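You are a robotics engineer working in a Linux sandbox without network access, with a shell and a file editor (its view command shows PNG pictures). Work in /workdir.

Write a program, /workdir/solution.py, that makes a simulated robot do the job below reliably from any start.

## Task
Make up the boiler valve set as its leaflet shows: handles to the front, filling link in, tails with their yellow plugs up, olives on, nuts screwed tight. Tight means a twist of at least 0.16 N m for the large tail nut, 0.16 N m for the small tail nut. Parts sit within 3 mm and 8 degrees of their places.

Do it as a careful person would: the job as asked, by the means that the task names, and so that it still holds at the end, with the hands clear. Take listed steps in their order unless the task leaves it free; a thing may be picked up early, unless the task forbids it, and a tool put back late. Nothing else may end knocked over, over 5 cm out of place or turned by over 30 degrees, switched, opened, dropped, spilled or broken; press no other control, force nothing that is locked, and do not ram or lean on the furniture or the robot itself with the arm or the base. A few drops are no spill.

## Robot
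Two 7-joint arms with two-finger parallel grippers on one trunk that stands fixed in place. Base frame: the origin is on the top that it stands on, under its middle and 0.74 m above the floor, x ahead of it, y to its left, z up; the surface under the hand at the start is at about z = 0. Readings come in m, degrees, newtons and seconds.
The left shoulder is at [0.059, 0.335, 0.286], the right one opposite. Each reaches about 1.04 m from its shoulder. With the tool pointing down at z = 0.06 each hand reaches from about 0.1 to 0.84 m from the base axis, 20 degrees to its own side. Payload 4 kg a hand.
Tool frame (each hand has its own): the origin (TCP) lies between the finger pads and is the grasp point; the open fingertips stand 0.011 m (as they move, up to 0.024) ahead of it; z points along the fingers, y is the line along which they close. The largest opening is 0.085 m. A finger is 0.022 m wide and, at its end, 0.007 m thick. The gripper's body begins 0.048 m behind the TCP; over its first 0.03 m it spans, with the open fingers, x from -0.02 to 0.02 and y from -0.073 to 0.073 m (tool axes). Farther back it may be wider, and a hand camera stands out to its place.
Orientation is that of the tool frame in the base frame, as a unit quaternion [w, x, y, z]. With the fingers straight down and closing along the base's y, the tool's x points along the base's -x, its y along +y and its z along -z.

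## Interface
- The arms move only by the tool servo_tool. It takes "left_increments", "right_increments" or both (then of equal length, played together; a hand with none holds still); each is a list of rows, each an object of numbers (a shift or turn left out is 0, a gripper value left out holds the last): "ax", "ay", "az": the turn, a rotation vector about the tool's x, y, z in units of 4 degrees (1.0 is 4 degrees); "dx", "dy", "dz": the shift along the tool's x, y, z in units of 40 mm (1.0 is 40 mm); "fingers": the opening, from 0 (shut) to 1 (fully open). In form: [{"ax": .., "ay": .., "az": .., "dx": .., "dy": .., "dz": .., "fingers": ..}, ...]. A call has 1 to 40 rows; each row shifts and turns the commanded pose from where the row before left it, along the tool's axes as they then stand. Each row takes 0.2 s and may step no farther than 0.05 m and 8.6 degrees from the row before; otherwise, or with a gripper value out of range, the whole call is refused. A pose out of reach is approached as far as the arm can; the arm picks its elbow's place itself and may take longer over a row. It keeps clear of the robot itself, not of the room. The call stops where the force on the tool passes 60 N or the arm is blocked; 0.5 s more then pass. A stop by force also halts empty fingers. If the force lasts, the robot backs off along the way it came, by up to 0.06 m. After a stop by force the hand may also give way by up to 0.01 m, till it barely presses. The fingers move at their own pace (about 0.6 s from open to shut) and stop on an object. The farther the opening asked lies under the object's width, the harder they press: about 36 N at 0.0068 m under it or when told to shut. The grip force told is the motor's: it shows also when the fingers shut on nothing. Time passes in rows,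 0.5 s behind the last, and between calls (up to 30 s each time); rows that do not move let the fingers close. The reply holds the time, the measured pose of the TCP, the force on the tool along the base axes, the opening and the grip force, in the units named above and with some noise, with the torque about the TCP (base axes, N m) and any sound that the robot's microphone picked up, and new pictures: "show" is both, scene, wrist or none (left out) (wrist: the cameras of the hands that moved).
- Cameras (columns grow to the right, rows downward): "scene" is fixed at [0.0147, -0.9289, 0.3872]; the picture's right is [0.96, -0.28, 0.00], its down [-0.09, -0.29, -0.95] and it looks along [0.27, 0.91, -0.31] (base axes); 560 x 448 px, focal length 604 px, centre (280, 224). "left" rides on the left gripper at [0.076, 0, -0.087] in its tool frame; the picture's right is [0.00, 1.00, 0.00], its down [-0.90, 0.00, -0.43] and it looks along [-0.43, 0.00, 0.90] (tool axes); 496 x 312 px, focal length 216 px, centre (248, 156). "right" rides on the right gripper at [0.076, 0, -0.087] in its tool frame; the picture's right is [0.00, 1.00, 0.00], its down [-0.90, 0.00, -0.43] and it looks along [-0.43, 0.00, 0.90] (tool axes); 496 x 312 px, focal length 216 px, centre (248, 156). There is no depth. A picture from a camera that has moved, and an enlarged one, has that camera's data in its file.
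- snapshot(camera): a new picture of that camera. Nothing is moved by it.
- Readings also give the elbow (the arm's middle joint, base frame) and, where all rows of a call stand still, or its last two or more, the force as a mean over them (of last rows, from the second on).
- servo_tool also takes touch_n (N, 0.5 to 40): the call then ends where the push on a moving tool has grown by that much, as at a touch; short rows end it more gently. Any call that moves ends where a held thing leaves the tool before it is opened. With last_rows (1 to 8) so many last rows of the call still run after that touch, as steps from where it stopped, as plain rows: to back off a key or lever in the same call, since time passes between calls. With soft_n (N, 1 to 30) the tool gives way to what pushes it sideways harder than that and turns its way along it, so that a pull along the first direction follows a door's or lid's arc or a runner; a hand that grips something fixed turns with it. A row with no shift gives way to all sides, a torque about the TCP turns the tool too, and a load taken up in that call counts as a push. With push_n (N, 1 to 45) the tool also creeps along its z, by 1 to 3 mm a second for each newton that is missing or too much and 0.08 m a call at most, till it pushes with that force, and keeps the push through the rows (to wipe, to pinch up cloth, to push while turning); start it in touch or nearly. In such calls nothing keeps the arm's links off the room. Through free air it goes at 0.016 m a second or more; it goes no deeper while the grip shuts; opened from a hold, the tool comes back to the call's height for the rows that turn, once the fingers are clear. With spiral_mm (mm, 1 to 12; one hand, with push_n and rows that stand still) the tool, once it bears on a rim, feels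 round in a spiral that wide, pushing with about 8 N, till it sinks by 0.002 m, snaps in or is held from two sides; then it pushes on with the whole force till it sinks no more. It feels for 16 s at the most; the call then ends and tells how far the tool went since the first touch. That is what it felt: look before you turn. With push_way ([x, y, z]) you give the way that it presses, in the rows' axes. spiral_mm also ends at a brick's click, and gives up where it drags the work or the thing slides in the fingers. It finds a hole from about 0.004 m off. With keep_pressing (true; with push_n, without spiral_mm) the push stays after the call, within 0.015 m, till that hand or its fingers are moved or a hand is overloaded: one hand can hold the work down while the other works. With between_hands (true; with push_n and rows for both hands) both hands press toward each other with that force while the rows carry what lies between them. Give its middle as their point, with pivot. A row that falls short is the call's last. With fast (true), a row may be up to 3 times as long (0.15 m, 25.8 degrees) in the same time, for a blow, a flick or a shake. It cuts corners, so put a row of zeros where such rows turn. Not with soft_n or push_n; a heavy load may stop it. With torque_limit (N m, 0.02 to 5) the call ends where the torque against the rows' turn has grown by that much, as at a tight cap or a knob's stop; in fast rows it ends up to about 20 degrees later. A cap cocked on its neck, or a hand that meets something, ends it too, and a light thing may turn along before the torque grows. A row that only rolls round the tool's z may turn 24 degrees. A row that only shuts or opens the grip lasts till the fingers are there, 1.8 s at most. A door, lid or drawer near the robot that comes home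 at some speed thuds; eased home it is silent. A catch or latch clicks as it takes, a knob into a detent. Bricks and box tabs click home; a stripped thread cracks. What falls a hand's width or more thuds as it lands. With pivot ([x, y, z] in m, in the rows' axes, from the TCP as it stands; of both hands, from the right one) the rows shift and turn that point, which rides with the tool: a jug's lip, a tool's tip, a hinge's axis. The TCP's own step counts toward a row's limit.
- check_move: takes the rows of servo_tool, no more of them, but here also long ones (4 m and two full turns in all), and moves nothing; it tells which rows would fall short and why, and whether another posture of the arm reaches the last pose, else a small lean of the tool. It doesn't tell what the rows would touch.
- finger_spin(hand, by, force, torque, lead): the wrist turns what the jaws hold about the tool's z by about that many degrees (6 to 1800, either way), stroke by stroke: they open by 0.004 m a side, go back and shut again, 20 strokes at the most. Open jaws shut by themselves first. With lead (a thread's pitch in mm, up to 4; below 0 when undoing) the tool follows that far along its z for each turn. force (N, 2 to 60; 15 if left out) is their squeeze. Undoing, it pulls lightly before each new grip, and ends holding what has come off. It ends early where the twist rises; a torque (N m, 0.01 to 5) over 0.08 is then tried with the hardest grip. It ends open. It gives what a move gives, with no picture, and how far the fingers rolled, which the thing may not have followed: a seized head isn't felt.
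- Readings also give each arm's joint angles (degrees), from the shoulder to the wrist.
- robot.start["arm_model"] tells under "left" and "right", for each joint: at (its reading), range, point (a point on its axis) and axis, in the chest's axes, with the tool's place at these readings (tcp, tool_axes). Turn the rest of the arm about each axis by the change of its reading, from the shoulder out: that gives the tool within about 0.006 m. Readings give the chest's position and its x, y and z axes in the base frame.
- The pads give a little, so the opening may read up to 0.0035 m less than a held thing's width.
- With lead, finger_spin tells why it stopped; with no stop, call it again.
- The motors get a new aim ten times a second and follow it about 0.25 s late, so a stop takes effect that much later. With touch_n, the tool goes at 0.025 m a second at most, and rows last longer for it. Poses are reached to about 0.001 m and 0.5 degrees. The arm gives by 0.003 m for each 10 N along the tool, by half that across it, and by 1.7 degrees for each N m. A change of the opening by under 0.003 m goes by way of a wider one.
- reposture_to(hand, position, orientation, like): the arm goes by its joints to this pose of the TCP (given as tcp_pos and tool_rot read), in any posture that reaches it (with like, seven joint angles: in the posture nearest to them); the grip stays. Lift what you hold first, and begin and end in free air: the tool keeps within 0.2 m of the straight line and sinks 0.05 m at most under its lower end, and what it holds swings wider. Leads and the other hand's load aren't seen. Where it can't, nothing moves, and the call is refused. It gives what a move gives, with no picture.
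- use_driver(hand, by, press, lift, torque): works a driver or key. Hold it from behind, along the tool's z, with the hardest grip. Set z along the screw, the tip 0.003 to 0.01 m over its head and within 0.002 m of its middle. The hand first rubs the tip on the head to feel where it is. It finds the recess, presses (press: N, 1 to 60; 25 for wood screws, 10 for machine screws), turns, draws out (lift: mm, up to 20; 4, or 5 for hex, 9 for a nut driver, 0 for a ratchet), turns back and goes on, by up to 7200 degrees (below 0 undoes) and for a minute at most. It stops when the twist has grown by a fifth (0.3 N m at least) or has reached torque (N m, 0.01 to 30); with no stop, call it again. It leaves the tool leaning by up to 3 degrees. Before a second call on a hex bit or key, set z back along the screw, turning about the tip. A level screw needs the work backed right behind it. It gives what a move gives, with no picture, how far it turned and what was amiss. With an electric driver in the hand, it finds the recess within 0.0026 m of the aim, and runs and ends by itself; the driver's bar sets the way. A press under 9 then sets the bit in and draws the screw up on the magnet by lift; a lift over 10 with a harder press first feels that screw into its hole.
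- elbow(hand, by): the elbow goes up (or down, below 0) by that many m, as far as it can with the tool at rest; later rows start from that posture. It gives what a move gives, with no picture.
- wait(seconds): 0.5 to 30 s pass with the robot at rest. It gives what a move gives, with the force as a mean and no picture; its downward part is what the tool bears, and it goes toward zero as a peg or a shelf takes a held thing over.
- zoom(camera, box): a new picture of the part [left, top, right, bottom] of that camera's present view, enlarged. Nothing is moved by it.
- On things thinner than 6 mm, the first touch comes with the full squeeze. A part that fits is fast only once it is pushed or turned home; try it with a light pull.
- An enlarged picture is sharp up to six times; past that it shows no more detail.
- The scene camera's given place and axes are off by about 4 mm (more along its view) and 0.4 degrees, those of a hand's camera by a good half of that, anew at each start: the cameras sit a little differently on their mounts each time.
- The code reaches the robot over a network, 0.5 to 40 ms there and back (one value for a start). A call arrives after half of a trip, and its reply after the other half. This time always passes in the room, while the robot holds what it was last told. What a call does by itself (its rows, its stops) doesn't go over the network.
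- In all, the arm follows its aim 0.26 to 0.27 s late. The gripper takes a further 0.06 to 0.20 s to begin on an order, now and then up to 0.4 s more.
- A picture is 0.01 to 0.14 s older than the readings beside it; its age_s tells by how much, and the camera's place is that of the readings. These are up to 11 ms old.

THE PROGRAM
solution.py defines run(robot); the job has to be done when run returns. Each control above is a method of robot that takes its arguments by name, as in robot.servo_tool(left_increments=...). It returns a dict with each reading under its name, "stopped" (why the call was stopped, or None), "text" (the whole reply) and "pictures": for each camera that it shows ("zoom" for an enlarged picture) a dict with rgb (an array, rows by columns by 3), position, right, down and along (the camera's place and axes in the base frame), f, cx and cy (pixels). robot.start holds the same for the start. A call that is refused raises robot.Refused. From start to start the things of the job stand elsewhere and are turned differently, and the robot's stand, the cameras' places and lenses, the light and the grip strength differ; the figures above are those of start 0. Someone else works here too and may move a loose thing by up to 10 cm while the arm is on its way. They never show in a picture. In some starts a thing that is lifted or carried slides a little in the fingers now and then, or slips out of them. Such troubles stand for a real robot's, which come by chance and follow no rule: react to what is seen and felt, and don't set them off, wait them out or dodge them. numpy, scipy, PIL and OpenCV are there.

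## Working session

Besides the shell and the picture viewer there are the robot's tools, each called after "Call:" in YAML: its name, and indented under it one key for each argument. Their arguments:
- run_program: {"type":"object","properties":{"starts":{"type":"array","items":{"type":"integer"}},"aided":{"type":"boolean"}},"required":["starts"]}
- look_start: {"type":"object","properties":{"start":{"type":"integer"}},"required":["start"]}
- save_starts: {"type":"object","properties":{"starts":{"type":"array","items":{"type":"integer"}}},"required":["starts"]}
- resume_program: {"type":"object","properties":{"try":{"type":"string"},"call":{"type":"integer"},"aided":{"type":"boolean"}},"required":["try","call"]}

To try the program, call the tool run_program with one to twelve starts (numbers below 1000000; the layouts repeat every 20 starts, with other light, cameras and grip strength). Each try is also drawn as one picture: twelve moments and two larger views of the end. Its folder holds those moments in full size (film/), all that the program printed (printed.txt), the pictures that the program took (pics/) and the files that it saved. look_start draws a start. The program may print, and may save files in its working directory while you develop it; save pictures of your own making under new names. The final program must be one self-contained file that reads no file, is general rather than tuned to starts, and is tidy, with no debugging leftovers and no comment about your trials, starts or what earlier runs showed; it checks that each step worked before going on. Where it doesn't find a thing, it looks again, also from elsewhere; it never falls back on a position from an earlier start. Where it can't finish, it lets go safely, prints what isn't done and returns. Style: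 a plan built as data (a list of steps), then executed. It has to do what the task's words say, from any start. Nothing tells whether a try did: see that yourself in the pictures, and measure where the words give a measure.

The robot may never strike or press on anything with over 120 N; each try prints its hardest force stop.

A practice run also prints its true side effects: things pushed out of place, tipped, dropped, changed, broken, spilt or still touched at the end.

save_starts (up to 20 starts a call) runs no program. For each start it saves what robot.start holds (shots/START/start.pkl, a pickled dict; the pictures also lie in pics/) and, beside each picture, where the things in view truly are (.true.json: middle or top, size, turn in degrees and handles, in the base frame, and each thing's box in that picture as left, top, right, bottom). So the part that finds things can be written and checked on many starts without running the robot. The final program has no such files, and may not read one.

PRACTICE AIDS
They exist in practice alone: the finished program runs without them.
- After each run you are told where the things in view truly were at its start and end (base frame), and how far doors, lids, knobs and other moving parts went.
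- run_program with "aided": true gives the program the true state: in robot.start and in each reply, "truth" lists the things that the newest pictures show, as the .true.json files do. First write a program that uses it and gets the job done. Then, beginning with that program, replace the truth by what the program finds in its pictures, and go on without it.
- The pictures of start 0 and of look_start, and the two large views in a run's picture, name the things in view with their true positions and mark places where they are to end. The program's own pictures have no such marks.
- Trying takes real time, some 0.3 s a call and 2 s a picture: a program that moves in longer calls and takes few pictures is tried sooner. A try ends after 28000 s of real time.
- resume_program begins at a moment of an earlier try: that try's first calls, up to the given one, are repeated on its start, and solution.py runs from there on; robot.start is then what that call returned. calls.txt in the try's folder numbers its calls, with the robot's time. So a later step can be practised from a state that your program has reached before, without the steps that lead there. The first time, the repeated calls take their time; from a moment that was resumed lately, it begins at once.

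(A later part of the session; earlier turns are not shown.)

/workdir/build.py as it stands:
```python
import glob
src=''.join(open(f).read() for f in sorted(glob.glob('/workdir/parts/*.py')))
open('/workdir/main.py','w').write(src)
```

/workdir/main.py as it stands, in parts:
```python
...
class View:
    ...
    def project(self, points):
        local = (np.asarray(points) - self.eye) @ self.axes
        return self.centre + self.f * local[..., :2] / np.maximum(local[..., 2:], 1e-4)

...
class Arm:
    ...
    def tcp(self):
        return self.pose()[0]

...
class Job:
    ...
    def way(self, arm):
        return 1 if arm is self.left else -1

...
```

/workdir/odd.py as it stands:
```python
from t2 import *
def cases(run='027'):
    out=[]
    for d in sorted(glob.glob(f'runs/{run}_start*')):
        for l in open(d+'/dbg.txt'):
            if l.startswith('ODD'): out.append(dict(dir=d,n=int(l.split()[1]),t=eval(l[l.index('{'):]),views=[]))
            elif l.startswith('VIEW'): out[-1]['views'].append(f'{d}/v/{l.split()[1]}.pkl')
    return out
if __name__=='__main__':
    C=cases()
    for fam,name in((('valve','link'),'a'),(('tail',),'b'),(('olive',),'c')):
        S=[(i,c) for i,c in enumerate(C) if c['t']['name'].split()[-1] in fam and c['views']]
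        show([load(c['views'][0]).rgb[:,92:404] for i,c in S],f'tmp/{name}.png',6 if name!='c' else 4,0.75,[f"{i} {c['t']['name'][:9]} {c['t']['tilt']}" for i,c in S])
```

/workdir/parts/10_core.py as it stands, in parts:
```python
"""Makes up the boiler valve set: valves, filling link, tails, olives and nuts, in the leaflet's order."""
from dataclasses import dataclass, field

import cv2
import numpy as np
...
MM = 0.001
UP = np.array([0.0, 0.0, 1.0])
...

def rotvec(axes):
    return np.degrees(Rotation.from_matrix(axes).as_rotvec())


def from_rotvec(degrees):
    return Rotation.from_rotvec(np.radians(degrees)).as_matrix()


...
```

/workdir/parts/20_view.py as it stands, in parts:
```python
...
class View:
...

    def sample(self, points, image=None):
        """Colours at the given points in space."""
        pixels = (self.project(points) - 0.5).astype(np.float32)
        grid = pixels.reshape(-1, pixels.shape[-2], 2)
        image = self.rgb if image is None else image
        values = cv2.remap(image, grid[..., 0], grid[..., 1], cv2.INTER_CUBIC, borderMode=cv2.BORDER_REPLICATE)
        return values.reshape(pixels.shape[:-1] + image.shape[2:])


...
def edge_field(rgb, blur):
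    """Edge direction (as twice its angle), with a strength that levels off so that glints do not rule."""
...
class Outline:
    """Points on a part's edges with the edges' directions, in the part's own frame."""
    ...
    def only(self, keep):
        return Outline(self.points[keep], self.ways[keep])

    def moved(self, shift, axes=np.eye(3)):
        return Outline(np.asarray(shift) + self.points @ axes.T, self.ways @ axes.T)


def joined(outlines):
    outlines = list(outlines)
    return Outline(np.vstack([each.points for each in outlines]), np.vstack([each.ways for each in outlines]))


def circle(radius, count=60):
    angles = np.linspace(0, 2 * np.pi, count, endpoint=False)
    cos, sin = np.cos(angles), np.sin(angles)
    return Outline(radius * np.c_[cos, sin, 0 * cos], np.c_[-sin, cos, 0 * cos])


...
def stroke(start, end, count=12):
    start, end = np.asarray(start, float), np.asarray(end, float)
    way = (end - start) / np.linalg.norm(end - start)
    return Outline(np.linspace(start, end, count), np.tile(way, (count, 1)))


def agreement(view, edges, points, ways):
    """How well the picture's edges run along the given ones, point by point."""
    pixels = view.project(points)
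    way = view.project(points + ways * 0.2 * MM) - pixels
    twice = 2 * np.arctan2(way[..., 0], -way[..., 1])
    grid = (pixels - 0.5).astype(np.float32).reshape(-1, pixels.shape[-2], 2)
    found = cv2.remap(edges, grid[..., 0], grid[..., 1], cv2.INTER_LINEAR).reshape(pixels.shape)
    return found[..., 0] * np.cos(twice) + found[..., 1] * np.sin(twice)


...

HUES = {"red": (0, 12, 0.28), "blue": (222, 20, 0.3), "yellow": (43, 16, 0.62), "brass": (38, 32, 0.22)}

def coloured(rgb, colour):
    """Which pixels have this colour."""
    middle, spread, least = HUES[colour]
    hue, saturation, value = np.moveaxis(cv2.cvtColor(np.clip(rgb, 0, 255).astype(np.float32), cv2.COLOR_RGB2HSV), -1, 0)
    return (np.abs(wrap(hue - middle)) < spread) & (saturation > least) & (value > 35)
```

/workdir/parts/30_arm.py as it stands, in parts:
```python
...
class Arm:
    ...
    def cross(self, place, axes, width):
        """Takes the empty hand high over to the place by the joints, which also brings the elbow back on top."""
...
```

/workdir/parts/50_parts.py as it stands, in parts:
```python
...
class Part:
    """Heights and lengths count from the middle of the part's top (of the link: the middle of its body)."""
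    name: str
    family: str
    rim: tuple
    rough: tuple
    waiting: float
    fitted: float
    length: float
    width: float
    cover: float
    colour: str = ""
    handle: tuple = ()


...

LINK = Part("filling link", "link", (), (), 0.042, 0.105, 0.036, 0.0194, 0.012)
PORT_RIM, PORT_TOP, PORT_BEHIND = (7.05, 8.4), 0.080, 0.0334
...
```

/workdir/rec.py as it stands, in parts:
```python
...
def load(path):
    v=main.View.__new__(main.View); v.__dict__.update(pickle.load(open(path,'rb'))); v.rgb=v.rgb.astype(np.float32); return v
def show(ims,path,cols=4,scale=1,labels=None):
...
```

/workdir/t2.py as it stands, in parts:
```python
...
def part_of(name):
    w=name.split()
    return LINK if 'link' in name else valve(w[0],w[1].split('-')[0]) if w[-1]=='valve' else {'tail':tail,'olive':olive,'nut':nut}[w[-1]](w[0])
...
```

View /workdir/tmp/m.png

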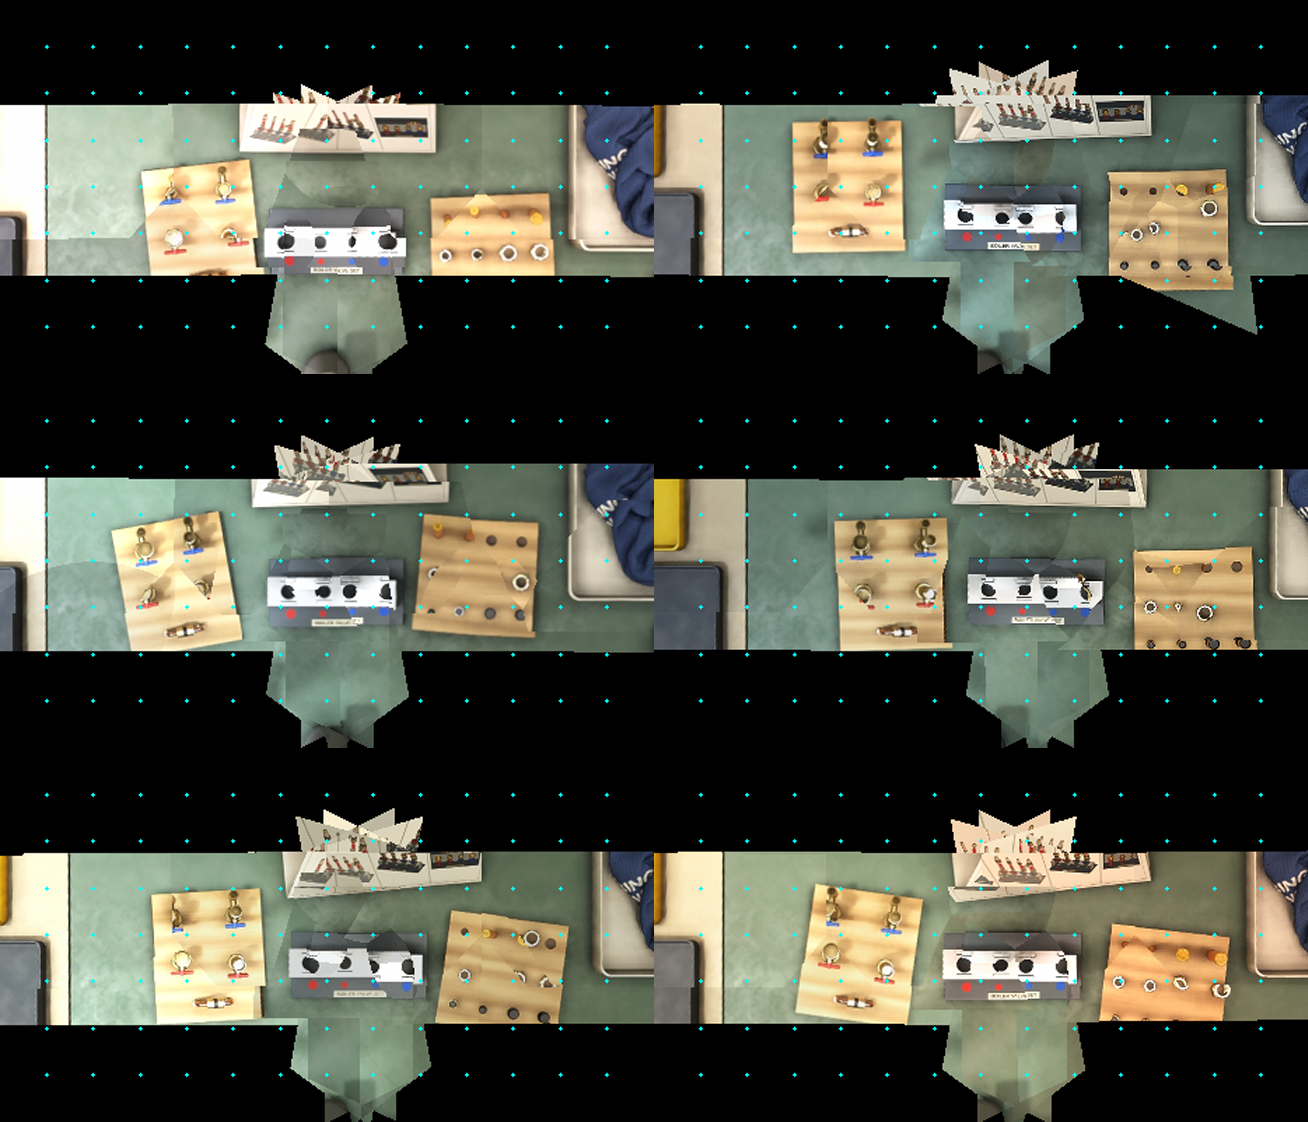

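```bash
cd /workdir
cat > parts/55_strays.py <<'E'


# ---------------------------------------------------------------- parts that have fallen

@dataclass
class Sighting:
    """A part's top and axes, however it lies, and how well the pictures bear that out."""
    top: np.ndarray
    axes: np.ndarray
    score: float

    @property
    def tilt(self):
        return float(np.degrees(np.arccos(np.clip(self.axes[2, 2], -1, 1))))


class Shape:
    """What a part shows from any side: the flanks of its round lengths, fixed edges and coloured spots."""

    def __init__(self, part):
        lengths = [(depth, radius) for upper, lower, radius in part.profile for depth in np.arange(upper, lower + 1, 2.5)]
        self.depths, self.radii = np.array(lengths + [(depth, -radius) for depth, radius in lengths]).T * MM
        self.middle = -UP * part.length / 2
        edges = [circle(part.rim[1] * MM, 24), circle(part.profile[-1][2] * MM, 24).moved(-UP * part.length)]
        self.spots = {}
        if part.family == "valve":
            out, half, below = part.handle
            bar = [stroke((out + x, -0.9 * half, below + z), (out + x, 0.9 * half, below + z), 8)
                   for x in (-2.5 * MM, 2.5 * MM) for z in (-MM, -10 * MM)]
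            edges += [each.moved(-0.3 * (each.points.mean(0) - (out, 0, below - 5.5 * MM)) * -1) for each in bar]
            self.spots[part.colour] = joined(bar).points
        if part.band:
            colour, depth, radius = part.band
            band = circle(radius * MM, 12).points - UP * depth * MM
            self.spots[colour] = np.vstack([self.spots.get(colour, np.zeros((0, 3))), band])
        self.edges = joined(edges)

    def likeness(self, views, point, blur):
        """A function that scores many poses near the point at once, forgiving errors of about `blur`."""
        fields = []
        for view in views:
            pixels = max(1.0, blur * view.f / np.linalg.norm(point - view.eye))
            masks = {colour: cv2.GaussianBlur(coloured(view.rgb, colour).astype(np.float32), (0, 0), pixels)
                     for colour in self.spots}
            fields.append((view, edge_field(view.rgb, pixels), masks))

        def score(tops, axes):
            axis, turned, total = axes[:, :, 2], np.swapaxes(axes, 1, 2), 0
            for view, edges, masks in fields:
                sight = tops + axes @ self.middle - view.eye
                side = np.cross(axis, sight / np.linalg.norm(sight, axis=1, keepdims=True))
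                broadside = np.linalg.norm(side, axis=1, keepdims=True) + 1e-6
                flanks = tops[:, None] - self.depths[:, None] * axis[:, None] + self.radii[:, None] * (side / broadside)[:, None]
                along = agreement(view, edges, flanks, axis[:, None]) * np.sqrt(broadside)
                fixed = agreement(view, edges, tops[:, None] + self.edges.points @ turned, self.edges.ways @ turned)
                shares = [view.sample(tops[:, None] + spots @ turned, masks[colour]).mean(1) for colour, spots in self.spots.items()]
                total = total + np.c_[along, fixed].mean(1) + (0.4 * np.mean(shares, axis=0) if shares else 0)
            return total / len(views)
        return score

    def refine(self, views, tops, axes, blurs):
        """Improves guessed poses by trying ever smaller random changes; gives the best of them."""
        dice, arm = np.random.default_rng(0), max(-self.middle[2], 0.012)
        for blur, keep in zip(blurs, (24, 8, 3, 2, 1, 1)):
            score = self.likeness(views, tops.mean(0), blur)
            scores = score(tops, axes)
            best = np.argsort(-scores)[:keep]
            tops, axes = tops[best], axes[best]
            for size in np.array([1.5, 1.0, 0.7, 0.5, 0.3]) * blur:
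                steps = dice.normal(size=(len(tops), 120, 6)) * size * dice.uniform(0.2, 1, (len(tops), 120, 1))
                steps[:, 0] = 0
                new_axes = (axes[:, None] @ Rotation.from_rotvec(steps[..., 3:].reshape(-1, 3) / arm * (1, 1, 2)).as_matrix()
                            .reshape(len(tops), -1, 3, 3))
                new_tops = ((tops + axes @ self.middle)[:, None] + steps[..., :3] - new_axes @ self.middle).reshape(-1, 3)
                new_axes = new_axes.reshape(-1, 3, 3)
                scores = score(new_tops, new_axes).reshape(len(tops), -1)
                best = scores.argmax(1) + np.arange(len(tops)) * scores.shape[1]
                tops, axes, scores = new_tops[best], new_axes[best], scores.max(1)
        return Sighting(tops[scores.argmax()], axes[scores.argmax()], float(scores.max()))

    def guesses(self, anchor, colour, count=6000):
        """Random poses that have a spot of this colour at the anchor and stay above the table."""
        dice = np.random.default_rng(0)
        axes = Rotation.random(count, dice).as_matrix()
        spots = self.spots[colour][dice.integers(len(self.spots[colour]), size=count)] if colour else self.middle
        tops = anchor + dice.normal(size=(count, 3)) * (MM, MM, 4 * MM) - np.einsum("nij,nj->ni", axes, spots + np.zeros((count, 3)))
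        keep = np.minimum(tops[:, 2], (tops + axes @ self.middle * 2)[:, 2]) > -0.008
        return tops[keep], axes[keep]


def blobs(views, colour):
    """The places of small patches of this colour that two of the views agree on."""
    rays = []
    for view in views:
        _, _, stats, middles = cv2.connectedComponentsWithStats(coloured(view.rgb, colour).astype(np.uint8))
        small = (stats[:, 4] >= 5) & (stats[:, 2:4].max(1) < 0.08 * view.f / view.eye[2])
        rays.append([(view.eye, ray / np.linalg.norm(ray)) for ray in view.rays(middles[small] + 0.5)])
    found = []
    for first, second in combinations(rays, 2):
        for (eye, ray), (other_eye, other_ray) in product(first, second):
            reach = np.linalg.lstsq(np.c_[ray, -other_ray], other_eye - eye, rcond=None)[0]
            a, b = eye + reach[0] * ray, other_eye + reach[1] * other_ray
            if np.linalg.norm(a - b) < 0.005 and -0.01 < a[2] < 0.125:
                found.append((np.linalg.norm(a - b), (a + b) / 2))
    places = []
    for _, place in sorted(found, key=lambda each: each[0]):
        if all(np.linalg.norm((place - other) * (1, 1, 0.5)) > 0.01 for other in places):
            places.append(place)
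    return places
E
python3 - <<'E'
import re
p='/workdir/parts/10_core.py'; s=open(p).read()
s=s.replace("from dataclasses import dataclass, field\n","from dataclasses import dataclass\nfrom itertools import combinations, product\n"); open(p,'w').write(s)
p='/workdir/parts/20_view.py'; s=open(p).read()
s=s.replace('''HUES = {"red": (0, 12, 0.28), "blue": (222, 20, 0.3), "yellow": (43, 16, 0.62), "brass": (38, 32, 0.22)}''','''HUES = {"red": (0, 12, 0.28), "blue": (222, 20, 0.3), "green": (150, 25, 0.5), "yellow": (43, 16, 0.62),
        "brass": (38, 32, 0.22)}'''); open(p,'w').write(s)
p='/workdir/parts/50_parts.py'; s=open(p).read()
a=s.index('    colour: str = ""'); b=s.index('LINK = Part')
s=s[:a]+'''    profile: tuple = ()
    band: tuple = ()
    colour: str = ""
    handle: tuple = ()


def valve(size, colour):
    rim, width, handle, profile, band = {
        "large": ((12.0, 12.95), 0.026, (-0.0237, 0.0203, -0.0265), ((1, 42, 13.2), (59, 65, 13.5), (68, 86, 11.0)), "blue"),
        "small": ((8.5, 9.5), 0.0232, (-0.0223, 0.019, -0.0287),
                  ((1, 13, 10.3), (19, 41, 11.4), (58, 64, 11.3), (67, 86, 9.0)), "green")}[size]
    return Part(f"{size} {colour} valve", "valve", rim, rim, 0.092, 0.1033, 0.087, width, 0.035, profile,
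                (band, 62, profile[-1][2]), colour, handle)


def tail(size):
    rim, rough, width = {"large": ((7.95, 9.2), (9.2, 11.0), 0.0218), "small": ((4.45, 5.7), (5.7, 7.5), 0.0148)}[size]
    return Part(f"{size} tail", "tail", rim, rough, 0.097, 0.181, 0.092, width, 0.036, ((5, 91, rough[1]),),
                ("yellow", 1.5, rim[1]))


def olive(size):
    rim, rough, width = {"large": ((11.2, 11.95), (8.8, 12.2), 0.0245), "small": ((7.7, 8.45), (5.4, 8.7), 0.0176)}[size]
    return Part(f"{size} olive", "olive", rim, rough, 0.032, 0.1103, 0.007, width, 0.008, ((1, 6, rough[1]),))


def nut(size):
    rim, width = {"large": ((11.55, 14.35), 0.032), "small": ((8.1, 10.4), 0.0237)}[size]
    return Part(f"{size} nut", "nut", rim, rim, 0.0355, 0.1205, 0.0185, width, 0.009)


'''+s[b:]
open(p,'w').write(s)
E
python3 build.py; cat > t5.py <<'E'
from odd import *
from multiprocessing import Pool
import sys
cv2.setNumThreads(1)
def surveys(c):
    V=[(f,load(f)) for f in sorted(glob.glob(c['dir']+'/v/*.pkl'))]
    side='l' if c['t']['name'].split()[-1] in('valve','link') else 'r'
    return [v for f,v in V if f[-5]==side and v.f<260 and v.tcp[2]>0.28][-4:-1]
def one(i):
    c=C[i]; t=c['t']; p=part_of(t['name']); S=surveys(c); sh=Shape(p); t0=time.time(); col=next(iter(sh.spots))
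    A=blobs(S,col); R=[]
    for a in A:
        R.append(sh.refine(S,*sh.guesses(a,col),np.array([4,2.5,1.5])*MM))
    R.sort(key=lambda s:-s.score); cen=np.array(t['centre'])
    d=[np.linalg.norm(s.top+s.axes@sh.middle-cen)*1000 for s in R]
    k=[j for j in range(len(R)) if d[j]<15]
    out=f"{i} {p.name} {t['tilt']} n{len(A)} {time.time()-t0:.0f}s | "+' '.join(f"{'*' if j in k else ''}{s.score:.2f}/{s.tilt:.0f}" for j,s in enumerate(R[:6]))
    if k and len(c['views'])>1:
        s=R[k[0]]; V=[load(f) for f in c['views']]
        f=sh.refine(V,s.top[None],s.axes[None],np.array([3,2,1,0.6,0.3])*MM)
        off=np.array([-0.0045 if 'red' in t['name'] else 0.008,0,0])*(p.family=='valve')
        out+=f" | fine {f.score:.2f} tilt {f.tilt:.1f} err {np.round((f.top+f.axes@(sh.middle+off)-cen)*1000,1)}"
    return out
C=cases()
if __name__=='__main__':
    I=[i for i,c in enumerate(C) if c['t']['name'].split()[-1] in sys.argv[1:]]
    with Pool(8) as P:
        for o in P.imap(one,I): print(o)
E
nproc; time python3 t5.py valve
```

```text
2
0 large red valve 86 n7 43s | *0.60/93 0.34/117 0.31/99 0.31/81 0.30/64 0.24/76 | fine 0.69 tilt 93.0 err [-1.2 -0.5 -4.9]
1 small red valve 68 n7 42s | *0.37/77 0.36/146 0.35/48 0.33/78 0.30/86 0.22/102 | fine 0.42 tilt 71.5 err [2.1 4.4 7.1]
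2 small blue valve 50 n7 42s | *0.49/62 0.43/11 0.33/91 0.32/85 0.32/86 0.32/87 | fine 0.47 tilt 51.1 err [-1.   1.   0.1]
3 large blue valve 9 n7 43s | *0.50/17 0.47/148 0.35/98 0.32/79 0.31/94 0.30/90 | fine 0.51 tilt 11.8 err [-0.7  2.3 -1.5]
7 small red valve 96 n6 36s | *0.39/100 0.39/9 0.37/83 0.35/90 0.35/80 0.30/78 | fine 0.41 tilt 102.2 err [0.  7.9 4.9]
8 small blue valve 7 n3 19s | *0.42/6 0.36/8 0.26/90 | fine 0.39 tilt 6.3 err [ 1.5 -1.4  6.1]
12 small blue valve 121 n6 35s | 0.41/29 *0.38/150 0.38/66 0.34/119 0.33/92 0.26/85 | fine 0.39 tilt 141.5 err [ -6.8   4.9 -10.2]
13 large blue valve 43 n6 35s | *0.67/43 *0.67/44 0.47/120 0.36/108 0.35/72 0.31/46 | fine 0.62 tilt 44.0 err [-0.5  0.4 -2.3]
22 small red valve 96 n6 31s | 0.44/79 *0.41/104 0.37/83 0.33/163 0.28/171 0.15/67 | fine 0.59 tilt 107.2 err [ 0.9  0.2 -0.1]
23 small blue valve 7 n5 21s | 0.44/103 *0.43/7 0.40/55 0.39/50 0.28/134 | fine 0.44 tilt 9.0 err [-1.7 -1.5 -0.4]
24 large blue valve 43 n5 21s | *0.61/45 0.50/7 0.43/7 0.42/128 0.32/136 | fine 0.62 tilt 44.6 err [-0.4 -0.4 -2.7]
30 small blue valve 47 n4 18s | *0.46/61 0.40/61 0.36/100 0.33/103 | fine 0.44 tilt 49.1 err [-0.9 -0.  -2.2]
31 large blue valve 46 n4 15s | *0.59/46 *0.59/46 0.47/60 0.33/89 | fine 0.62 tilt 48.0 err [-0.   0.5 -4.4]
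42 small blue valve 119 n6 17s | *0.51/117 0.36/1 0.36/103 0.35/78 0.29/36 0.25/102 | fine 0.59 tilt 118.4 err [ 0.3 -0.1  0.3]
real	1m2.978s
user	1m56.127s
sys	0m5.529s
```

```bash
cd /workdir; cat > t6.py <<'E'
from t5 import *
def overlay(v,sh,s,scale=1):
    im=cv2.resize(np.clip(v.rgb,0,255).astype(np.uint8),None,fx=scale,fy=scale,interpolation=cv2.INTER_CUBIC)
    a=s.axes[:,2]; n=np.cross(a,s.top+s.axes@sh.middle-v.eye); n/=np.linalg.norm(n)
    P=np.vstack([s.top-sh.depths[:,None]*a+sh.radii[:,None]*n,s.top+sh.edges.points@s.axes.T])
    for u in v.project(P)*scale: cv2.circle(im,(int(u[0]),int(u[1])),1,(0,255,0),-1)
    return im
if __name__=='__main__':
  ims=[]
  for i in map(int,sys.argv[1:]):
    c=C[i]; t=c['t']; p=part_of(t['name']); S=surveys(c); sh=Shape(p); col=next(iter(sh.spots)); cen=np.array(t['centre'])
    a=min(blobs(S,col),key=lambda a:np.linalg.norm(a-cen)); s=sh.refine(S,*sh.guesses(a,col),np.array([4,2.5,1.5])*MM)
    V=[load(f) for f in c['views']]; f=sh.refine(V,s.top[None],s.axes[None],np.array([3,2,1,0.6,0.3])*MM)
    u=(S[0].project(cen)*3).astype(int); ims.append(overlay(S[0],sh,s,3)[max(0,u[1]-156):u[1]+156,max(0,u[0]-156):u[0]+156])
    ims+=[overlay(v,sh,f)[:,92:404] for v in V[:2]]
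    m=V[0].rgb*0.3
    for k,cc in(('red',(255,0,0)),('blue',(0,0,255)),('green',(0,255,0)),('yellow',(255,255,0))): m[coloured(V[0].rgb,k)]=cc
    ims.append(m[:,92:404])
  show(ims,'tmp/m.png',4)
E
python3 t6.py 1 7 12 22
```

```text
(no output)
```

View /workdir/tmp/m.png

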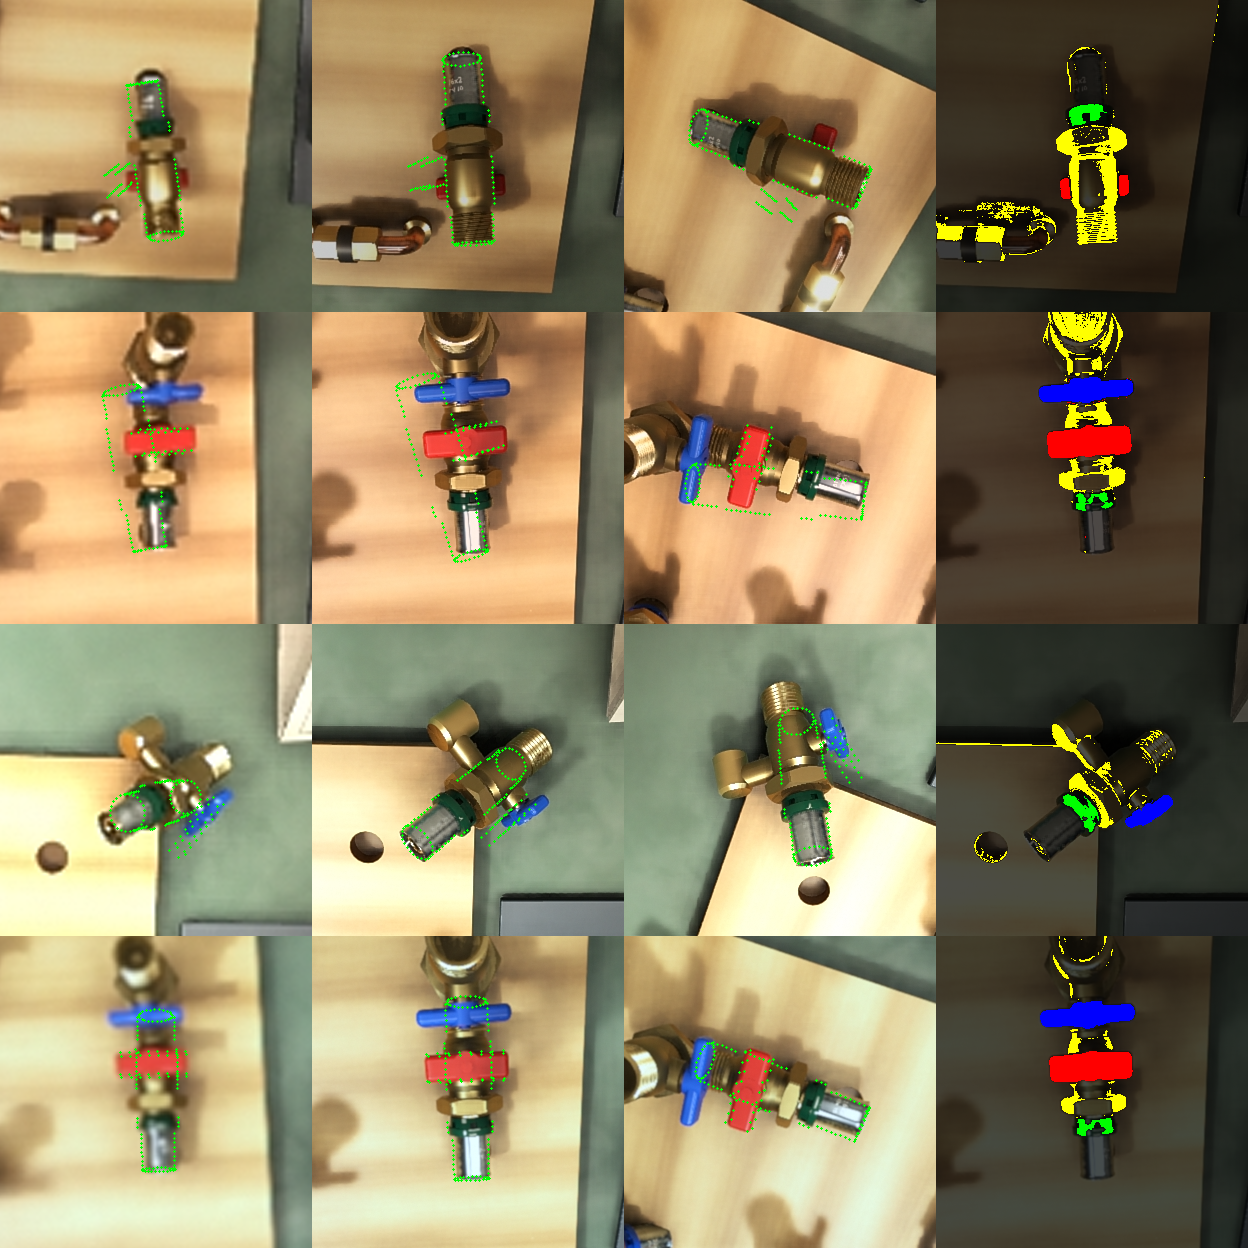

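```bash
cd /workdir; python3 - <<'E'
p='/workdir/parts/55_strays.py'; s=open(p).read()
a=s.index('class Shape:'); b=s.index('def blobs(')
s=s[:a]+'''class Shape:
    """What a part shows from any side. Its round lengths are drawn with x towards the camera."""

    def __init__(self, part):
        self.middle = -UP * part.length / 2
        arc = circle(1.0, 16)
        facing = arc.only(arc.points[:, 0] > 0.3)
        edges = [circle(part.rim[1] * MM, 16)]
        for upper, lower, radius in np.array(part.profile) * MM:
            count = 2 + int((lower - upper) / 0.003)
            edges += [stroke((0, y, -upper - MM), (0, y, MM - lower), count) for y in (-radius, radius)]
        edges += [Outline(facing.points * radius - UP * depth, facing.ways) for depth, radius in np.array(part.steps) * MM]
        self.edges, self.band, self.handle = joined(edges), None, None
        if part.band:
            colour, depth, radius = part.band
            self.band = colour, facing.points * radius * MM - UP * depth * MM
        if part.handle:
            out, half, below = part.handle
            corners = product((-2 * MM, 2 * MM), np.linspace(2 * MM - half, half - 2 * MM, 4), (-2 * MM, -9 * MM))
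            self.handle = part.colour, np.array(list(corners)) + (out, 0, below)

    def likeness(self, views, point, blur):
        """A function that scores many poses near the point at once, forgiving errors of about `blur`."""
        fields = []
        for view in views:
            view = view.crop(point, 0.12, blur)
            masks = [mark and cv2.GaussianBlur(coloured(view.rgb, mark[0]).astype(np.float32), (0, 0), 1.0)
                     for mark in (self.band, self.handle)]
            fields.append((view, edge_field(view.rgb, 1.0), *masks))

        def score(tops, axes):
            axis, total = axes[:, :, 2], 0
            for view, edges, band, handle in fields:
                sight = unit(view.eye - tops - axes @ self.middle)
                side = unit(np.cross(axis, sight))
                frame = np.stack([np.cross(side, axis), side, axis], axis=1)
                broadside = np.einsum("ni,ni->n", frame[:, 0], sight)
                follows = agreement(view, edges, tops[:, None] + self.edges.points @ frame, self.edges.ways @ frame)
                total = total + follows.mean(1) * np.minimum(1, 0.5 + broadside)
                if self.band:
                    total += 0.15 * view.sample(tops[:, None] + self.band[1] @ frame, band).mean(1)
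                if self.handle:
                    spots = self.handle[1] @ np.swapaxes(axes, 1, 2)
                    behind, beside = np.moveaxis(spots @ np.swapaxes(frame[:, :2], 1, 2), 2, 0)
                    hidden = (behind < 0) & (np.abs(beside) < 0.013)
                    total += 0.25 * np.maximum(view.sample(tops[:, None] + spots, handle), 0.6 * hidden).mean(1)
            return total / len(views)
        return score

    def guesses(self, anchor, colour, count=8000):
        """Random poses, none of them under the table, that put a mark of this colour at the anchor."""
        dice = np.random.default_rng(0)
        axes = Rotation.random(count, dice).as_matrix()
        marks = [self.band[1].mean(0) * (0.5, 0, 1)] if self.band and self.band[0] == colour else []
        if self.handle and self.handle[0] == colour:
            marks += [self.handle[1].mean(0) + (0, y, 0) for y in (-0.016, 0, 0, 0.016)]
        marks = np.array(marks or [self.middle])
        tops = anchor + dice.normal(size=(count, 3)) * 2 * MM - (axes @ marks[dice.integers(len(marks), size=count), :, None])[..., 0]
        keep = np.minimum(tops[:, 2], (tops + 2 * axes @ self.middle)[:, 2]) > -0.004
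        return tops[keep], axes[keep]

    def refine(self, views, tops, axes, levels):
        """Improves guessed poses by ever smaller random changes; a level is a blur and how many poses to follow."""
        dice, lever = np.random.default_rng(0), max(-self.middle[2], 0.012)
        for blur, count in levels:
            score = self.likeness(views, (tops + axes @ self.middle).mean(0), blur * MM)
            best = np.argsort(-score(tops, axes))[:count]
            tops, axes = tops[best], axes[best]
            for size in np.array([1.5, 1.2, 1.0, 0.7, 0.5, 0.3]) * blur * MM:
                steps = dice.normal(size=(len(tops), 60, 6)) * size * dice.uniform(0.2, 1, (len(tops), 60, 1))
                steps[:, :12] = 0
                steps[:, :12, 5] = np.radians(np.arange(12) * 30) * lever / 2
                turns = Rotation.from_rotvec((steps[..., 3:] * (1, 1, 2) / lever).reshape(-1, 3)).as_matrix()
                new_axes = np.repeat(axes, 60, axis=0) @ turns
                new_tops = ((tops + axes @ self.middle)[:, None] + steps[..., :3]).reshape(-1, 3) - new_axes @ self.middle
                scores = score(new_tops, new_axes).reshape(len(tops), -1)
                best = scores.argmax(1) + np.arange(len(tops)) * 60
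                tops, axes, scores = new_tops[best], new_axes[best], scores.max(1)
        return Sighting(tops[scores.argmax()], axes[scores.argmax()], float(scores.max()))


'''+s[b:]
open(p,'w').write(s)
p='/workdir/parts/10_core.py'; s=open(p).read()
s=s.replace('''def rotvec(axes):''','''def unit(vectors):
    return vectors / np.maximum(np.linalg.norm(vectors, axis=-1, keepdims=True), 1e-9)


def rotvec(axes):''').replace("from dataclasses","from copy import copy\nfrom dataclasses"); open(p,'w').write(s)
p='/workdir/parts/20_view.py'; s=open(p).read()
s=s.replace('''    def sample(self''','''    def crop(self, point, radius, grain):
        """The part of the picture around the point, shrunk till a pixel spans `grain` there."""
        span = np.linalg.norm(point - self.eye) / self.f
        scale, middle = min(1.0, span / grain), self.project(point)
        size = np.array(self.rgb.shape[1::-1])
        left, top = np.clip(middle - 1.3 * radius / span, 0, size - 16).astype(int)
        right, bottom = np.clip(middle + 1.3 * radius / span, (left + 16, top + 16), size).astype(int)
        part = copy(self)
        part.rgb = cv2.resize(self.rgb[top:bottom, left:right], None, fx=scale, fy=scale, interpolation=cv2.INTER_AREA)
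        part.f, part.centre = self.f * scale, (self.centre - (left, top)) * scale
        return part

    def sample(self''')
s=s.replace('''    way = view.project(points + ways * 0.2 * MM) - pixels
    twice = 2 * np.arctan2(way[..., 0], -way[..., 1])
''','''    du, dv = np.moveaxis(view.project(points + ways * 0.2 * MM) - pixels, -1, 0)
''').replace('''    return found[..., 0] * np.cos(twice) + found[..., 1] * np.sin(twice)''','''    return (found[..., 0] * (dv * dv - du * du) - found[..., 1] * 2 * du * dv) / (du * du + dv * dv + 1e-12)''')
open(p,'w').write(s)
p='/workdir/parts/50_parts.py'; s=open(p).read()
a=s.index('    profile: tuple'); b=s.index('def nut(')
s=s[:a]+'''    profile: tuple = ()
    steps: tuple = ()
    band: tuple = ()
    colour: str = ""
    handle: tuple = ()


def valve(size, colour):
    rim, width, handle, band, (thread, body, flange, clip, sleeve) = {
        "large": ((12.0, 12.95), 0.026, (-0.0237, 0.0203, -0.0265), "blue", (13.2, 13.2, 17.5, 13.5, 11.0)),
        "small": ((8.5, 9.5), 0.0232, (-0.0223, 0.019, -0.0287), "green", (10.3, 11.4, 15.5, 11.3, 9.0))}[size]
    profile = (0, 14, thread), (18, 42, body), (58, 65, clip), (66, 87, sleeve)
    steps = (46.5, flange), (53.3, flange), (65, clip), (87, sleeve)
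    return Part(f"{size} {colour} valve", "valve", rim, rim, 0.092, 0.1033, 0.087, width, 0.035,
                profile, steps, (band, 62, clip), colour, handle)


def tail(size):
    rim, rough, width = {"large": ((7.95, 9.2), (9.2, 11.0), 0.0218), "small": ((4.45, 5.7), (5.7, 7.5), 0.0148)}[size]
    return Part(f"{size} tail", "tail", rim, rough, 0.097, 0.181, 0.092, width, 0.036,
                ((4, 92, rough[1]),), ((4, rough[1]), (92, rough[1])), ("yellow", 1.5, rim[1] + 1))


def olive(size):
    rim, rough, width = {"large": ((11.2, 11.95), (8.8, 12.2), 0.0245), "small": ((7.7, 8.45), (5.4, 8.7), 0.0176)}[size]
    return Part(f"{size} olive", "olive", rim, rough, 0.032, 0.1103, 0.007, width, 0.008,
                ((0, 7, rough[1]),), ((7, rim[1]),))


'''+s[b:]
open(p,'w').write(s)
E
python3 build.py; cat > t5.py <<'E'
from odd import *
from multiprocessing import Pool
import sys
cv2.setNumThreads(1)
def fit(c):
    t=c['t']; p=part_of(t['name']); sh=Shape(p); V=[load(f) for f in c['views']]; cen=np.array(t['centre']); R=[]
    for col in {m[0] for m in (sh.band,sh.handle) if m}:
        for a in blobs(V,col):
            if np.linalg.norm(a-cen)<0.06: R.append(sh.refine(V,*sh.guesses(a,col),((3,30),(1.5,6),(0.8,2))))
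    R.sort(key=lambda s:-s.score)
    return sh,V,R
def one(i):
    c=C[i]; t=c['t']; p=part_of(t['name']); t0=time.time(); cen=np.array(t['centre'])
    if len(c['views'])<2: return ''
    sh,V,R=fit(c)
    off=np.array([-0.0045 if 'red' in t['name'] else 0.008,0,0])*(p.family=='valve')
    E=[(s.top+s.axes@(sh.middle+off)-cen)*1000 for s in R]
    k=[j for j in range(len(R)) if np.linalg.norm(E[j])<12]
    out=f"{i} {p.name} {t['tilt']} {time.time()-t0:.0f}s | "+' '.join(f"{'*' if j in k else ''}{s.score:.2f}/{s.tilt:.0f}" for j,s in enumerate(R[:6]))
    if k: out+=f' err {np.round(E[k[0]],1)}'
    return out
C=cases()
if __name__=='__main__':
    I=[i for i,c in enumerate(C) if c['t']['name'].split()[-1] in sys.argv[1:]]
    with Pool(2) as P:
        for o in P.imap(one,I): print(o)
E
export OMP_NUM_THREADS=1 OPENBLAS_NUM_THREADS=1; time python3 t5.py valve tail
```

```text
0 large red valve 86 2s | *0.69/92 *0.69/92 0.47/164 err [-1.5 -0.6 -5.8]
1 small red valve 68 2s | *0.71/72 *0.71/72 *0.68/65 err [0.1 0.1 0.5]
2 small blue valve 50 1s | *0.57/51 *0.53/52 err [-0.8 -0.1 -0.4]
3 large blue valve 9 1s | 0.43/30
4 large tail 42 11s | *0.74/42 0.52/48 0.49/77 0.48/40 *0.48/137 0.46/46 err [-0.4  0.1  0.3]
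5 small tail 90 7s | *0.57/94 *0.56/89 *0.53/85 *0.53/82 0.44/89 0.43/89 err [1.2 2.  0.1]
6 large tail 9 16s | 0.70/42 0.69/42 0.69/42 0.67/43 0.61/44 0.59/50
7 small red valve 96 1s | *0.46/69 *0.43/151 err [-0.1 -2.4  6.6]
8 small blue valve 7 1s | 0.39/30
9 small tail 45 3s | *0.78/45 *0.78/45 *0.45/145 0.35/138 *0.33/142 0.31/145 err [ 0.5 -0.4 -0.6]
11 small tail 8 2s | 0.75/44 0.65/46 0.33/134 0.26/132 0.25/130
12 small blue valve 121 1s | *0.71/119 *0.71/119 err [-0.7 -0.6 -2.9]
13 large blue valve 43 1s | *0.68/44 err [-0.4  0.1 -1.6]
14 large tail 103 2s | *0.63/101 *0.48/75 0.32/78 0.32/79 0.32/79 err [-0.2  0.2 -2.1]
15 small tail 108 3s | *0.54/72 *0.52/88 *0.43/104 0.34/66 0.32/58 0.29/150 err [-4.4  0.1  1.1]
17 large tail 90 0s | *0.68/90 err [-0.3 -0.3 -0.1]
18 large tail 90 1s | *0.67/89 0.42/92 err [ 0.3 -0.1 -0.1]
19 small tail 90 1s | 0.41/132 0.38/129
20 small tail 105 0s | 0.43/77
21 large tail 11 2s | *0.61/12 0.32/40 0.25/56 0.24/118 err [-0.7 -0.6 -0.1]
22 small red valve 96 1s | *0.54/102 *0.47/68 err [ 0.6 -0.  -2.2]
23 small blue valve 7 1s | 0.44/31
24 large blue valve 43 1s | *0.69/45 err [-0.2 -0.4 -2.7]
25 large tail 42 4s | *0.76/42 *0.76/42 0.43/57 0.40/141 0.39/139 0.39/76 err [-0.3  0.3  0.4]
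27 small tail 45 8s | *0.82/44 *0.82/44 *0.82/44 *0.70/46 0.47/130 0.41/87 err [-0.1 -0.6 -0.1]
28 small tail 8 5s | 0.77/45 0.66/44 0.66/44 0.38/137 0.36/133 0.36/133
29 large tail 9 6s | 0.72/42 0.72/42 0.72/42 0.62/50 0.58/54 0.42/107
30 small blue valve 47 1s | *0.51/49 0.40/64 err [-0.8 -0.2 -2.8]
31 large blue valve 46 1s | *0.67/47 err [ 0.7 -0.7 -1. ]
33 large tail 90 2s | *0.68/89 *0.57/91 0.44/110 0.42/72 0.40/58 0.39/67 err [-0.  -0.5 -0.8]
34 small tail 104 1s | *0.64/105 0.34/81 err [-0.2 -0.3 -0.1]
36 large tail 109 2s | *0.47/120 0.35/150 0.30/83 0.20/166 err [ 2.5  0.1 -2.3]
37 large tail 90 0s | 
39 small tail 109 1s | 0.48/130 *0.43/87 err [-8.6 -0.3 -5.7]
40 large tail 105 0s | *0.60/105 err [-0.7 -0.8  0. ]
42 small blue valve 119 1s | *0.68/118 *0.68/118 err [ 0.3  0.1 -1.2]
43 large tail 107 3s | *0.60/107 *0.45/71 *0.45/72 0.40/105 0.39/104 0.34/54 err [-0.  -0.2 -0.4]
45 small tail 106 5s | 0.54/129 *0.50/72 *0.50/76 *0.50/78 *0.50/78 *0.49/78 err [ 0.6 -0.7  1.2]
real	0m51.815s
user	1m33.623s
sys	0m5.330s
```

```bash
cd /workdir; sed -i 's/((3,30),(1.5,6),(0.8,2))/((3,120),(2,24),(1.2,6),(0.7,2))/' t5.py; sed -i 's/count=8000/count=16000/' parts/55_strays.py; python3 build.py; export OMP_NUM_THREADS=1 OPENBLAS_NUM_THREADS=1; time python3 t5.py valve tail | cut -c1-130
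cat > t6.py <<'E'
from t5 import *
def overlay(v,sh,s,scale=1):
    im=cv2.resize(np.clip(v.rgb,0,255).astype(np.uint8),None,fx=scale,fy=scale,interpolation=cv2.INTER_CUBIC)
    a=s.axes[:,2]; n=unit(np.cross(a,v.eye-s.top-s.axes@sh.middle)); F=np.stack([np.cross(n,a),n,a])
    P=[s.top+sh.edges.points@F]+([s.top+sh.handle[1]@s.axes.T] if sh.handle else [])
    for u in v.project(np.vstack(P))*scale: cv2.circle(im,(int(u[0]),int(u[1])),1,(0,255,0),-1)
    return im
def masks(v):
    m=v.rgb*0.3
    for k,cc in(('red',(255,0,0)),('blue',(0,0,255)),('green',(0,255,0)),('yellow',(255,255,0))): m[coloured(v.rgb,k)]=cc
    return m
if __name__=='__main__':
  ims=[]
  for i in map(int,sys.argv[1:]):
    sh,V,R=fit(C[i]); V=(V+V)[:3]
    ims+=[overlay(v,sh,R[0])[:,92:404] for v in V]+[masks(v)[:,92:404] for v in V]
  show(ims,'tmp/m.png',6,0.75)
E
```

```text
0 large red valve 86 6s | *0.69/92 *0.69/92 0.48/167 err [-1.4 -0.5 -5.9]
1 small red valve 68 6s | *0.72/71 *0.72/72 *0.71/72 err [-0.   0.1  0.6]
2 small blue valve 50 4s | *0.57/51 *0.56/51 err [-0.8 -0.4 -0.1]
3 large blue valve 9 2s | 0.43/30
4 large tail 42 37s | *0.73/42 *0.73/42 *0.58/46 *0.54/56 *0.50/136 0.48/84 err [-0.4  0.3  0.4]
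5 small tail 90 26s | *0.55/94 *0.55/90 *0.55/90 *0.51/77 0.43/89 0.43/89 err [1.2 2.  0.5]
6 large tail 9 55s | 0.69/42 0.69/42 0.69/42 0.69/42 0.69/42 0.68/42
7 small red valve 96 4s | *0.45/76 *0.43/66 err [ 1.3 -2.6  7.7]
8 small blue valve 7 2s | 0.43/32
9 small tail 45 10s | *0.78/45 *0.78/45 *0.56/136 *0.42/147 0.40/140 0.38/139 err [ 0.4 -0.4 -0.5]
11 small tail 8 9s | 0.75/45 0.65/44 0.32/133 0.25/133 0.25/133
12 small blue valve 121 4s | *0.72/119 *0.71/118 err [-0.5 -0.5 -2.1]
13 large blue valve 43 2s | *0.68/44 err [-0.5  0.1 -2. ]
14 large tail 103 8s | *0.64/102 *0.48/75 *0.48/74 0.31/79 0.31/78 err [ 0.   0.2 -0.2]
15 small tail 108 10s | *0.54/73 *0.50/88 *0.49/76 0.37/92 0.34/54 0.34/68 err [-4.5 -0.   0.8]
17 large tail 90 2s | *0.68/90 err [-0.4 -0.3 -0.3]
18 large tail 90 3s | *0.67/88 0.41/92 err [ 0.2 -0.2 -1. ]
19 small tail 90 3s | 0.41/139 0.37/128
20 small tail 105 2s | 0.49/75
21 large tail 11 7s | *0.61/11 0.31/41 0.28/127 0.25/161 err [-0.8 -0.4  0.5]
22 small red valve 96 4s | *0.47/69 *0.45/69 err [ 0.3 -2.7  7.2]
23 small blue valve 7 2s | 0.41/24
24 large blue valve 43 2s | *0.69/44 err [-0.2 -0.4 -1.8]
25 large tail 42 14s | *0.76/42 *0.76/42 *0.42/141 0.40/60 0.39/90 0.39/59 err [-0.3  0.2  0. ]
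27 small tail 45 28s | *0.82/44 *0.82/44 *0.82/44 *0.82/44 *0.58/137 *0.57/136 err [-0.  -0.4 -0.1]
28 small tail 8 20s | 0.78/44 0.73/46 0.65/43 0.65/46 0.65/44 0.35/133
29 large tail 9 20s | 0.71/42 0.71/42 0.71/42 0.71/42 0.61/50 0.40/116
30 small blue valve 47 4s | *0.53/49 *0.52/49 err [-0.6 -0.1 -0. ]
31 large blue valve 46 2s | *0.69/47 err [ 0.6 -0.7 -1. ]
33 large tail 90 9s | *0.68/89 *0.55/97 *0.46/75 0.44/105 0.39/87 0.38/59 err [-0.2 -0.5 -1.1]
34 small tail 104 3s | *0.64/105 0.31/73 err [ 0.  -0.4  1. ]
36 large tail 109 6s | *0.58/109 *0.41/73 0.34/149 0.29/83 err [-0.5  0.3  0.4]
37 large tail 90 0s | 
39 small tail 109 3s | *0.59/109 *0.48/75 err [ 0.4 -0.3  0.9]
40 large tail 105 2s | *0.60/105 err [-0.6 -0.8  0.3]
42 small blue valve 119 4s | *0.70/118 *0.69/118 err [ 0.3 -0.1 -0.9]
43 large tail 107 9s | *0.60/107 *0.45/72 *0.45/72 0.38/105 0.38/104 0.33/54 err [ 0.  -0.3  0.3]
45 small tail 106 18s | 0.53/136 *0.50/73 *0.49/72 *0.49/79 *0.48/78 *0.48/79 err [ 0.4 -0.6 -0.6]
real	3m2.941s
user	5m24.423s
sys	0m24.603s
```

```bash
cd /workdir; export OMP_NUM_THREADS=1 OPENBLAS_NUM_THREADS=1; python3 t6.py 3 7 15 20 45
```

```text
(no output)
```

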